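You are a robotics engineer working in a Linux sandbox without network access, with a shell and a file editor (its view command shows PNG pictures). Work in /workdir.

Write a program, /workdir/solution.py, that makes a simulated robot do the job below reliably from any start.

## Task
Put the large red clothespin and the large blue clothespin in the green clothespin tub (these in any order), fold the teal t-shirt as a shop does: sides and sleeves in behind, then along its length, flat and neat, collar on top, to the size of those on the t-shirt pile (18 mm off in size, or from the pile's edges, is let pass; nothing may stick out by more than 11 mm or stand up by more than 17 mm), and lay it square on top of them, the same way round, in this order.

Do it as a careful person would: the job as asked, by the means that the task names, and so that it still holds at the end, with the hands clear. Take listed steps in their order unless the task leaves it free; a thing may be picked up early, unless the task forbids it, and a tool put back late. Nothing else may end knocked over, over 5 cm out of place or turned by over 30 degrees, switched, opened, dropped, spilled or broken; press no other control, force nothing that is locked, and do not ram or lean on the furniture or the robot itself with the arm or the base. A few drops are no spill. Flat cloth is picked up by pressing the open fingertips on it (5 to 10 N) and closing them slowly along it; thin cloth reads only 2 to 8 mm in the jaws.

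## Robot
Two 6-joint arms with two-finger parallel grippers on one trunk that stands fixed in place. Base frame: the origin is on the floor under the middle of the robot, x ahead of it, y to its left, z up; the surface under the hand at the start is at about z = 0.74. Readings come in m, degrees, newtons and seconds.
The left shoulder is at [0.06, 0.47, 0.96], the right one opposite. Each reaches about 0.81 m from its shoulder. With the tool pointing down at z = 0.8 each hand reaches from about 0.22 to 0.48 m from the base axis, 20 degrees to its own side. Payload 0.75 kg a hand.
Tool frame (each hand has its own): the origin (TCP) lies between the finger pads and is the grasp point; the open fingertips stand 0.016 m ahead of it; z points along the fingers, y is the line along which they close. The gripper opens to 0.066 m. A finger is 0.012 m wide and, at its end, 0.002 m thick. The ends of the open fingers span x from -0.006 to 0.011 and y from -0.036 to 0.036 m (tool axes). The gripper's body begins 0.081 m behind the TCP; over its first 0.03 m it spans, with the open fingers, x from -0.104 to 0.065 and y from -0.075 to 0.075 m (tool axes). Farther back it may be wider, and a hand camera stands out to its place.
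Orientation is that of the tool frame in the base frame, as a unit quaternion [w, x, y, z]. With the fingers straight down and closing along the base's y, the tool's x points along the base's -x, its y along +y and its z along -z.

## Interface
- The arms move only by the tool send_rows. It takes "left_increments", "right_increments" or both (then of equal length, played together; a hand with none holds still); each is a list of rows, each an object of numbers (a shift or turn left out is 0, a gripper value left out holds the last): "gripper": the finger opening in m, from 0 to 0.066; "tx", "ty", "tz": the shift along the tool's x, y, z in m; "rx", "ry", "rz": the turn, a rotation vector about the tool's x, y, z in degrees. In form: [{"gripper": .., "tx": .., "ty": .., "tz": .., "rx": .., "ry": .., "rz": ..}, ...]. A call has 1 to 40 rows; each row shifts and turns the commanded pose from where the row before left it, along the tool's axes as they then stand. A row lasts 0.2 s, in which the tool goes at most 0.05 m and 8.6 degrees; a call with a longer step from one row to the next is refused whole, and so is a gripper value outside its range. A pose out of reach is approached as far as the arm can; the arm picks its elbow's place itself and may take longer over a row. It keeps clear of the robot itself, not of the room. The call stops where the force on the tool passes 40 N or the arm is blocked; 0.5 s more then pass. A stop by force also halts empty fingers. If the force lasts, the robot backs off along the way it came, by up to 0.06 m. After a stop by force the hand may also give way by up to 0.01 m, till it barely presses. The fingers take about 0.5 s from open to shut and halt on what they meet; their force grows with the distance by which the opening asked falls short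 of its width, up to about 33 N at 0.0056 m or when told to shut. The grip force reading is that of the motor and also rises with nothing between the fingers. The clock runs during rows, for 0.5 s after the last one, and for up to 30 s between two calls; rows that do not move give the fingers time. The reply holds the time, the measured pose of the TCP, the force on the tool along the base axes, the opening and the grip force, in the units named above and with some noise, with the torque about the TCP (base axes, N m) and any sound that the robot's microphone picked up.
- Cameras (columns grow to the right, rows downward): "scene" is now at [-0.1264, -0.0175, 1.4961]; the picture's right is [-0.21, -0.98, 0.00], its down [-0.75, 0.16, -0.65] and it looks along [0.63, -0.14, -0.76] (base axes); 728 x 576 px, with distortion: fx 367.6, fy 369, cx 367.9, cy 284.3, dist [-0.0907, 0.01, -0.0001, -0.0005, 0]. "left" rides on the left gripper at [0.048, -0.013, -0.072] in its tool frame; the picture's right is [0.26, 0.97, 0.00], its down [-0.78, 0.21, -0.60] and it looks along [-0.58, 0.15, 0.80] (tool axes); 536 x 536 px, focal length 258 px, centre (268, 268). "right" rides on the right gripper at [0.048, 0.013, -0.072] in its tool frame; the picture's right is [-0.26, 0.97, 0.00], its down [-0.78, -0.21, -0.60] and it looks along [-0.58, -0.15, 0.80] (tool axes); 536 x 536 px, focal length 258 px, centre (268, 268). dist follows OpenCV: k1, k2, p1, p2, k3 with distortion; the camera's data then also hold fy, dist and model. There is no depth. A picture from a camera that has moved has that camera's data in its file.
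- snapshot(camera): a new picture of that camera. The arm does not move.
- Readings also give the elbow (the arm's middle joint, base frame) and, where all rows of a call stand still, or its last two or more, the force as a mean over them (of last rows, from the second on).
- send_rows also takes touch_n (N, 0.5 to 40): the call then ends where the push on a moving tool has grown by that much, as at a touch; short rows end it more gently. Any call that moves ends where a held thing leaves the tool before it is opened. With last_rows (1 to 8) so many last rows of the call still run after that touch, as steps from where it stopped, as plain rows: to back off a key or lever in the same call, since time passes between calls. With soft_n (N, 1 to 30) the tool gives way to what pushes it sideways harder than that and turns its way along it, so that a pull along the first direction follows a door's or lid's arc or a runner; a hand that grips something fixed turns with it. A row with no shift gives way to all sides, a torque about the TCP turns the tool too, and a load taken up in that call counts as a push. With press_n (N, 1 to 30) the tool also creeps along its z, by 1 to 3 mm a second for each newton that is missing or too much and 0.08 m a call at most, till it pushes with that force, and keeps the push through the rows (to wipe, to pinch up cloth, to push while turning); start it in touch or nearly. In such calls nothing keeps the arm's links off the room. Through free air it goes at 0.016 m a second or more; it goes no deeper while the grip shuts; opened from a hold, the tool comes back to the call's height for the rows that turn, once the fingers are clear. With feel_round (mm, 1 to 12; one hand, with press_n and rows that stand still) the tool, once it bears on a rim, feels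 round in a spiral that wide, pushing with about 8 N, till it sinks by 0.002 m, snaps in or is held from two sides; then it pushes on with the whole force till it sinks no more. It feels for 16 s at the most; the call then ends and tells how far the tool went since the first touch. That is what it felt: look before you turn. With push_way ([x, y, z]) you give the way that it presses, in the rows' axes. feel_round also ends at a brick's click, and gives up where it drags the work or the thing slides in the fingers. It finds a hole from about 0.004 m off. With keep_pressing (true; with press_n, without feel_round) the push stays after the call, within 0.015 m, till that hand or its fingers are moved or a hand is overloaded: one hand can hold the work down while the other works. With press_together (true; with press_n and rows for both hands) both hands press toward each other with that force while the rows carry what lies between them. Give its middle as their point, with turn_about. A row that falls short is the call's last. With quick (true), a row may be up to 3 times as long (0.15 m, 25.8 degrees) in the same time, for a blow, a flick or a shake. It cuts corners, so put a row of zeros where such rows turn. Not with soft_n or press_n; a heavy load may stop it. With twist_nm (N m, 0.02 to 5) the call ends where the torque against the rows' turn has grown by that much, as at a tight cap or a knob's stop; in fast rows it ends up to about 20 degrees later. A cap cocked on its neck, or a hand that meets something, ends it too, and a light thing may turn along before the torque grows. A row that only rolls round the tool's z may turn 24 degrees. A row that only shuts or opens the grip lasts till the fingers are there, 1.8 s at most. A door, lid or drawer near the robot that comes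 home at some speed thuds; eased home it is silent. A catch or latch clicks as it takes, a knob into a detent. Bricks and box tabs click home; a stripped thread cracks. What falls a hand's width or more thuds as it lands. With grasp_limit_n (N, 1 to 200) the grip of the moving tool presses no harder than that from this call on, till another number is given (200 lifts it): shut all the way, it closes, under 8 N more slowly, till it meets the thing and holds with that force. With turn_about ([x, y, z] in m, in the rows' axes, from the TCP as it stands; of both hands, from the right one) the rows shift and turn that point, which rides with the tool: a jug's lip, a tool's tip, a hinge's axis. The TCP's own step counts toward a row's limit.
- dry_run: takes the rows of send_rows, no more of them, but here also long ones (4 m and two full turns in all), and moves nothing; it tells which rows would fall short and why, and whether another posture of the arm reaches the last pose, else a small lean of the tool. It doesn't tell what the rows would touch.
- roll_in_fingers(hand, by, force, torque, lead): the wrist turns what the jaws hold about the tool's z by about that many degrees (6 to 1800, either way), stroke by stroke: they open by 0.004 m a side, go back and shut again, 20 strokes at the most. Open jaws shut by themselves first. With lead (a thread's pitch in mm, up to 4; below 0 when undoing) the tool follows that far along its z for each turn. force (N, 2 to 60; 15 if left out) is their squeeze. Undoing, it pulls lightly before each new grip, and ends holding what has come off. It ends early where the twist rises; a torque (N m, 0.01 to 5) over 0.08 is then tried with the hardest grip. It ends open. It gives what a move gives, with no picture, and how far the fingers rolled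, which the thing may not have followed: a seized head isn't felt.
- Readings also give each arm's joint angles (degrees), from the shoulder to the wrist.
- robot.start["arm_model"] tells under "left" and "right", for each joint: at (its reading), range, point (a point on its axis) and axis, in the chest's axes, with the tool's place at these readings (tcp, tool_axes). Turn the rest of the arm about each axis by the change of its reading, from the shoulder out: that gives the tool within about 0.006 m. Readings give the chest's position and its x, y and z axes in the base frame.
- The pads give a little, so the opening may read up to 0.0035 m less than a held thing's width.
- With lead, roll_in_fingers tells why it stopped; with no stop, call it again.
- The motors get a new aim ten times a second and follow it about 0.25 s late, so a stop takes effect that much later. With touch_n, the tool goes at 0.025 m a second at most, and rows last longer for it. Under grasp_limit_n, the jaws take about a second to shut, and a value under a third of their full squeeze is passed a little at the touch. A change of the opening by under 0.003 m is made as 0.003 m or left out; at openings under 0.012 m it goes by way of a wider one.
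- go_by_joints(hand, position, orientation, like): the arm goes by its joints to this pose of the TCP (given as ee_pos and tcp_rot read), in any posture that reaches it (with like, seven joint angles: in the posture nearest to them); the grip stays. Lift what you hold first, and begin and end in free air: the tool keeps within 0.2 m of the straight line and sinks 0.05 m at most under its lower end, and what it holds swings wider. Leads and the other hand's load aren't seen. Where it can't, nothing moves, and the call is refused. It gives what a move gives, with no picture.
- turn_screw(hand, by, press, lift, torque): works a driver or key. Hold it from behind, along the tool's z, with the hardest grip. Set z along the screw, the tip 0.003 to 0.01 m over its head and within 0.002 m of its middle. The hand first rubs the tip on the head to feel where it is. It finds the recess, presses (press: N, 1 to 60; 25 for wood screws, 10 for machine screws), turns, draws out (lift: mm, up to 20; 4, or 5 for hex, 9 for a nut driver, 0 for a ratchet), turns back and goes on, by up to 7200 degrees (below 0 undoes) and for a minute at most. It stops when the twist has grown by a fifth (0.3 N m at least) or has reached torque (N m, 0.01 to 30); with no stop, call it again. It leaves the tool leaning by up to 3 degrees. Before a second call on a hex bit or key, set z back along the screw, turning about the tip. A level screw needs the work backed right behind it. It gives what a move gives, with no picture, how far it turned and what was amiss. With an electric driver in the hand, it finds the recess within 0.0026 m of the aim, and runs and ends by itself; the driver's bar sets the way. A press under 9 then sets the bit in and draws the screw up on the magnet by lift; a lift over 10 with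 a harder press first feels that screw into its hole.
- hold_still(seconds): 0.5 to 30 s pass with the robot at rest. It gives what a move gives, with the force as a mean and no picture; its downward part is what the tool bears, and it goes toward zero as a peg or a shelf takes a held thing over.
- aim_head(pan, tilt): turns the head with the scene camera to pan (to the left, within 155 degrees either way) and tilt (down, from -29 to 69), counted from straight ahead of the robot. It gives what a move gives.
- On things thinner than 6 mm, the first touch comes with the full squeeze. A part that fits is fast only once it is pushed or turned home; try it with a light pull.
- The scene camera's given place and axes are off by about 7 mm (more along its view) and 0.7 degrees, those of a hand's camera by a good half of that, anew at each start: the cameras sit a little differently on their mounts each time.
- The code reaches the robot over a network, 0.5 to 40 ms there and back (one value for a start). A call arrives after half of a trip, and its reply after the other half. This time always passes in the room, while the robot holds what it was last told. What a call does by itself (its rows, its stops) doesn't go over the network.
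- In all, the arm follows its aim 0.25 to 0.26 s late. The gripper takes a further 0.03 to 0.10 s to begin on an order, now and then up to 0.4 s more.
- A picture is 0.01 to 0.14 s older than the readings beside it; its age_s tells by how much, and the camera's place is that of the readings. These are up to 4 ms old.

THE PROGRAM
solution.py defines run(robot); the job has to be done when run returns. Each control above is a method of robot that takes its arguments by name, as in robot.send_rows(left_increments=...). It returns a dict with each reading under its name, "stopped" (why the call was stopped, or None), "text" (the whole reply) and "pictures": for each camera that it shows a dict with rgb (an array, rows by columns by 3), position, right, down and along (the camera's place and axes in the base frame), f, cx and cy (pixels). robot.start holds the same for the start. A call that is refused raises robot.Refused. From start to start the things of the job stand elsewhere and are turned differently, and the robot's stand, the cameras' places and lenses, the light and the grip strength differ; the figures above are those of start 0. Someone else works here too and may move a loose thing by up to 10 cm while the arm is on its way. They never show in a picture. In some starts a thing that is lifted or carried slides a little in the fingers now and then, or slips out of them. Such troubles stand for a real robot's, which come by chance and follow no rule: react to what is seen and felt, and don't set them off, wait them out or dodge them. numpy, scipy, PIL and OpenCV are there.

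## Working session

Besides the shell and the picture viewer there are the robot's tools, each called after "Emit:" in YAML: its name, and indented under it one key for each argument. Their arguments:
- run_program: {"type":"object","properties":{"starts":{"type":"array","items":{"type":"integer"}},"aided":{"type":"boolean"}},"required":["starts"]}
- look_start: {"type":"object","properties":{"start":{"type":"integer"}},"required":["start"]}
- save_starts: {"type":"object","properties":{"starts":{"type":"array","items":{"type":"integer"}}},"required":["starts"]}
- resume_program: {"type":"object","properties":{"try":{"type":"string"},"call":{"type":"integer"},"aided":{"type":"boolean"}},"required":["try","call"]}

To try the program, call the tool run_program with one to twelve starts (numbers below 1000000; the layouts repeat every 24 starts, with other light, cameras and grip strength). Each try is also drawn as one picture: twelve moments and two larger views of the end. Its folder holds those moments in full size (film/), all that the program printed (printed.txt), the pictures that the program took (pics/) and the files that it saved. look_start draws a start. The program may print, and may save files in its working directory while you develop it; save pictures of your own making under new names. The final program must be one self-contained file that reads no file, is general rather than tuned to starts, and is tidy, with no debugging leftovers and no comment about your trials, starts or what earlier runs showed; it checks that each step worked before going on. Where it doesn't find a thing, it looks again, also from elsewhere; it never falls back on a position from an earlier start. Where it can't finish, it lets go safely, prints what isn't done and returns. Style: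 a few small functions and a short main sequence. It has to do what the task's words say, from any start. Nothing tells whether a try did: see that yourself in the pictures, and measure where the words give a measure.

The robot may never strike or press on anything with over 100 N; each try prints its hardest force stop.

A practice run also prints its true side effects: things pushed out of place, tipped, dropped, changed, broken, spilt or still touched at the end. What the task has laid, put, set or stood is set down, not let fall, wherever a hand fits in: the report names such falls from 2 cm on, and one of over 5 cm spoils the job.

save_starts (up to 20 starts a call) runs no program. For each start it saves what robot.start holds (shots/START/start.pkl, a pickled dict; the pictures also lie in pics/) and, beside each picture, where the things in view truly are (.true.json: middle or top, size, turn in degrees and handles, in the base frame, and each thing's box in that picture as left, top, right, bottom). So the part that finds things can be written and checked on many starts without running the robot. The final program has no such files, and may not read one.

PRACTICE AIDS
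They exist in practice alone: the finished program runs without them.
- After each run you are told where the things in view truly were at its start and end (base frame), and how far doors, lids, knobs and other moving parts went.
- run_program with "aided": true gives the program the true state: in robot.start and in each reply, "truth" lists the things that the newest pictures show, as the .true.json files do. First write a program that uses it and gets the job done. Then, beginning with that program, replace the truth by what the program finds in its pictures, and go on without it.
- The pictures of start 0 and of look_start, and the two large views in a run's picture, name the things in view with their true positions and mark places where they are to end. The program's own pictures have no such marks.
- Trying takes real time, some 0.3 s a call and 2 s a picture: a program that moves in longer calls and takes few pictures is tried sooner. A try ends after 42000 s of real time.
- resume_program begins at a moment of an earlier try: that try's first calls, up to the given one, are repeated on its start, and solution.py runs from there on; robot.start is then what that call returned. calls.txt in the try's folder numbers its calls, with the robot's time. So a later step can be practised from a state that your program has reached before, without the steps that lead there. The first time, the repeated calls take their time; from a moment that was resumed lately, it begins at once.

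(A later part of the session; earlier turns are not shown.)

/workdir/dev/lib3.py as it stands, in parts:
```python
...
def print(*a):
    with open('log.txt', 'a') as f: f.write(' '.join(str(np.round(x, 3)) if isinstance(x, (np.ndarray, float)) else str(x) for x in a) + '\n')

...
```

View /tmp/m.png

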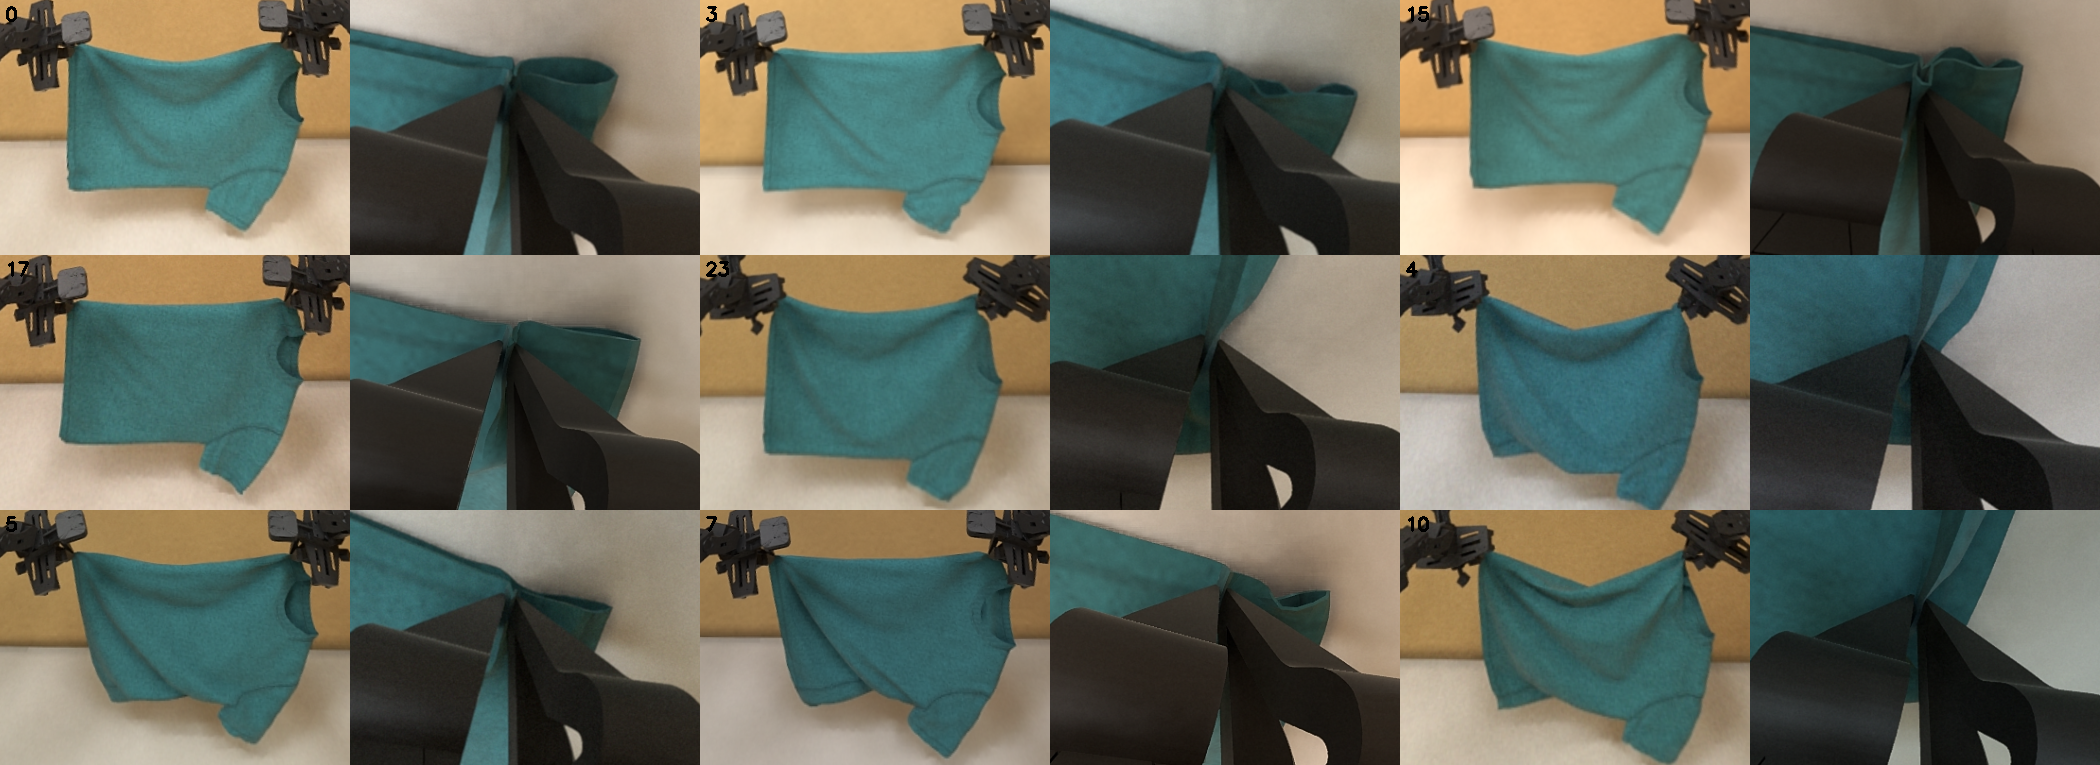

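```bash
mkdir -p /tmp/w; cat > /workdir/dev/chain.py <<'E'
"""2-D hanging strip: batch of hand paths, returns shapes"""
import numpy as np, cv2
def sim(paths, length, lb=0.0145, mu=0.6, ds=0.006, speed=0.15, tilt=0.0, shots=6):
    M=len(paths); n=int(round(length/ds))+1; g=9.81; B=g*lb**3; c2=20.0**2; dt=2e-4
    T=[np.r_[0,np.cumsum(np.linalg.norm(np.diff(p,axis=0),axis=1))]/speed for p in paths]; end=max(t[-1] for t in T)+0.6
    ts=np.arange(0,end,dt); H=np.array([[np.interp(ts,t,np.array(p)[:,k]) for k in (0,1)] for t,p in zip(T,paths)]).transpose(2,0,1)
    d=np.array([np.sin(tilt),-np.cos(tilt)])
    X=H[0][:,None,:]+np.arange(n)[None,:,None]*ds*np.array([1e-3,-1.0]); V=np.zeros_like(X); out=[]
    for i,h in enumerate(H):
        e=np.diff(X,axis=1); l=np.linalg.norm(e,axis=2,keepdims=True); t=e/l
        f=c2*(l/ds-1)/ds*t
        th=np.arctan2(t[:,:-1,0]*t[:,1:,1]-t[:,:-1,1]*t[:,1:,0],(t[:,:-1]*t[:,1:]).sum(2))
        m=np.pad(B*th/ds,((0,0),(1,1))); f=f+((m[:,:-1]-m[:,1:])/ds/ds)[...,None]*np.stack([-t[...,1],t[...,0]],-1)
        a=np.zeros_like(X); a[:,:-1]+=f; a[:,1:]-=f; a[...,1]-=g
        V+=dt*(a-2.0*V); V[:,1:-1]+=0.01*(V[:,2:]+V[:,:-2]-2*V[:,1:-1])
        push=np.maximum(-(X[...,1]/dt+V[...,1]),0); V[...,1]+=push; V[...,0]-=np.clip(V[...,0],-mu*push,mu*push)
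        X+=dt*V; X[:,0]=h; X[:,1]=h+d*ds; V[:,:2]=(h-H[max(i-1,0)])[:,None]/dt
        if i%(len(H)//shots)==0 or i==len(H)-1: out.append(X.copy())
    return out
def draw(outs,paths,x0=-0.3,x1=0.15,res=0.001,cols=4,labels=None,top=0.2):
    ims=[]
    for m,p in enumerate(paths):
        im=np.full((int(top/res)+10,int((x1-x0)/res),3),255,np.uint8); px=lambda P:np.c_[(P[:,0]-x0)/res,(top-P[:,1])/res].astype(np.int32)
        for x in np.arange(x0,x1,0.05): im[-8:,int((x-x0)/res)]=0
        cv2.polylines(im,[px(np.array(p))],False,(0,0,255))
        for out in outs:
            for k,X in enumerate(out): cv2.polylines(im,[px(X[m])],False,(170,170,170) if k<len(out)-1 else (150,0,0),1,cv2.LINE_AA)
        if labels: cv2.putText(im,labels[m],(3,14),0,0.45,(0,0,0),1,cv2.LINE_AA)
        ims.append(im)
    while len(ims)%cols: ims.append(ims[0]*0)
    cv2.imwrite('/tmp/m.png',np.vstack([np.hstack(ims[k:k+cols]) for k in range(0,len(ims),cols)]))
E
cat > /tmp/c.py <<'E'
import sys; sys.path.insert(0,'/workdir/dev')
from chain import *
paths=[];lab=[]
for e in (-0.15,-0.13):
  for back,zr in ((0.06,0.215),(0.09,0.20),(0.09,0.18),(0.12,0.18)):
    for low in (0.0,0.03):
        p=[(e+0.06,0.40),(e+0.06,0.355),(e,0.28),(e-back,zr),(e-back+0.04,zr-0.04),(-0.12,0.11-low),(-0.05,0.05-low/2),(0,0.014)]
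        paths.append(p); lab.append(f'e{e} b{back} z{zr} l{low}')
a=sim(paths,0.275,shots=14); b=sim(paths,0.35,shots=1)
for l,X,Y in zip(lab,a[-1],b[-1]): print(l,'nose',round(X[:,0].min(),3),'edge',round(X[-1,0],3),'| sleeve nose',round(Y[:,0].min(),3),'tip',round(Y[-1,0],3))
draw([a,b[-1:]],paths,labels=lab,top=0.3,x1=0.1)
E
cd /tmp/w; time python3 /tmp/c.py
```

```text
e-0.15 b0.06 z0.215 l0.0 nose -0.207 edge -0.156 | sleeve nose -0.188 tip -0.088
e-0.15 b0.06 z0.215 l0.03 nose -0.207 edge -0.156 | sleeve nose -0.188 tip -0.088
e-0.15 b0.09 z0.2 l0.0 nose -0.207 edge -0.156 | sleeve nose -0.19 tip -0.088
e-0.15 b0.09 z0.2 l0.03 nose -0.207 edge -0.156 | sleeve nose -0.19 tip -0.088
e-0.15 b0.09 z0.18 l0.0 nose -0.207 edge -0.156 | sleeve nose -0.188 tip -0.088
e-0.15 b0.09 z0.18 l0.03 nose -0.207 edge -0.156 | sleeve nose -0.188 tip -0.088
e-0.15 b0.12 z0.18 l0.0 nose -0.207 edge -0.156 | sleeve nose -0.191 tip -0.088
e-0.15 b0.12 z0.18 l0.03 nose -0.207 edge -0.156 | sleeve nose -0.191 tip -0.088
e-0.13 b0.06 z0.215 l0.0 nose -0.196 edge -0.136 | sleeve nose -0.178 tip -0.068
e-0.13 b0.06 z0.215 l0.03 nose -0.196 edge -0.136 | sleeve nose -0.178 tip -0.068
e-0.13 b0.09 z0.2 l0.0 nose -0.196 edge -0.136 | sleeve nose -0.18 tip -0.068
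e-0.13 b0.09 z0.2 l0.03 nose -0.196 edge -0.136 | sleeve nose -0.18 tip -0.068
e-0.13 b0.09 z0.18 l0.0 nose -0.196 edge -0.136 | sleeve nose -0.178 tip -0.068
e-0.13 b0.09 z0.18 l0.03 nose -0.196 edge -0.136 | sleeve nose -0.178 tip -0.068
e-0.13 b0.12 z0.18 l0.0 nose -0.196 edge -0.136 | sleeve nose -0.181 tip -0.068
e-0.13 b0.12 z0.18 l0.03 nose -0.196 edge -0.136 | sleeve nose -0.181 tip -0.068
real	0m7.689s
user	0m7.706s
sys	0m0.048s
```

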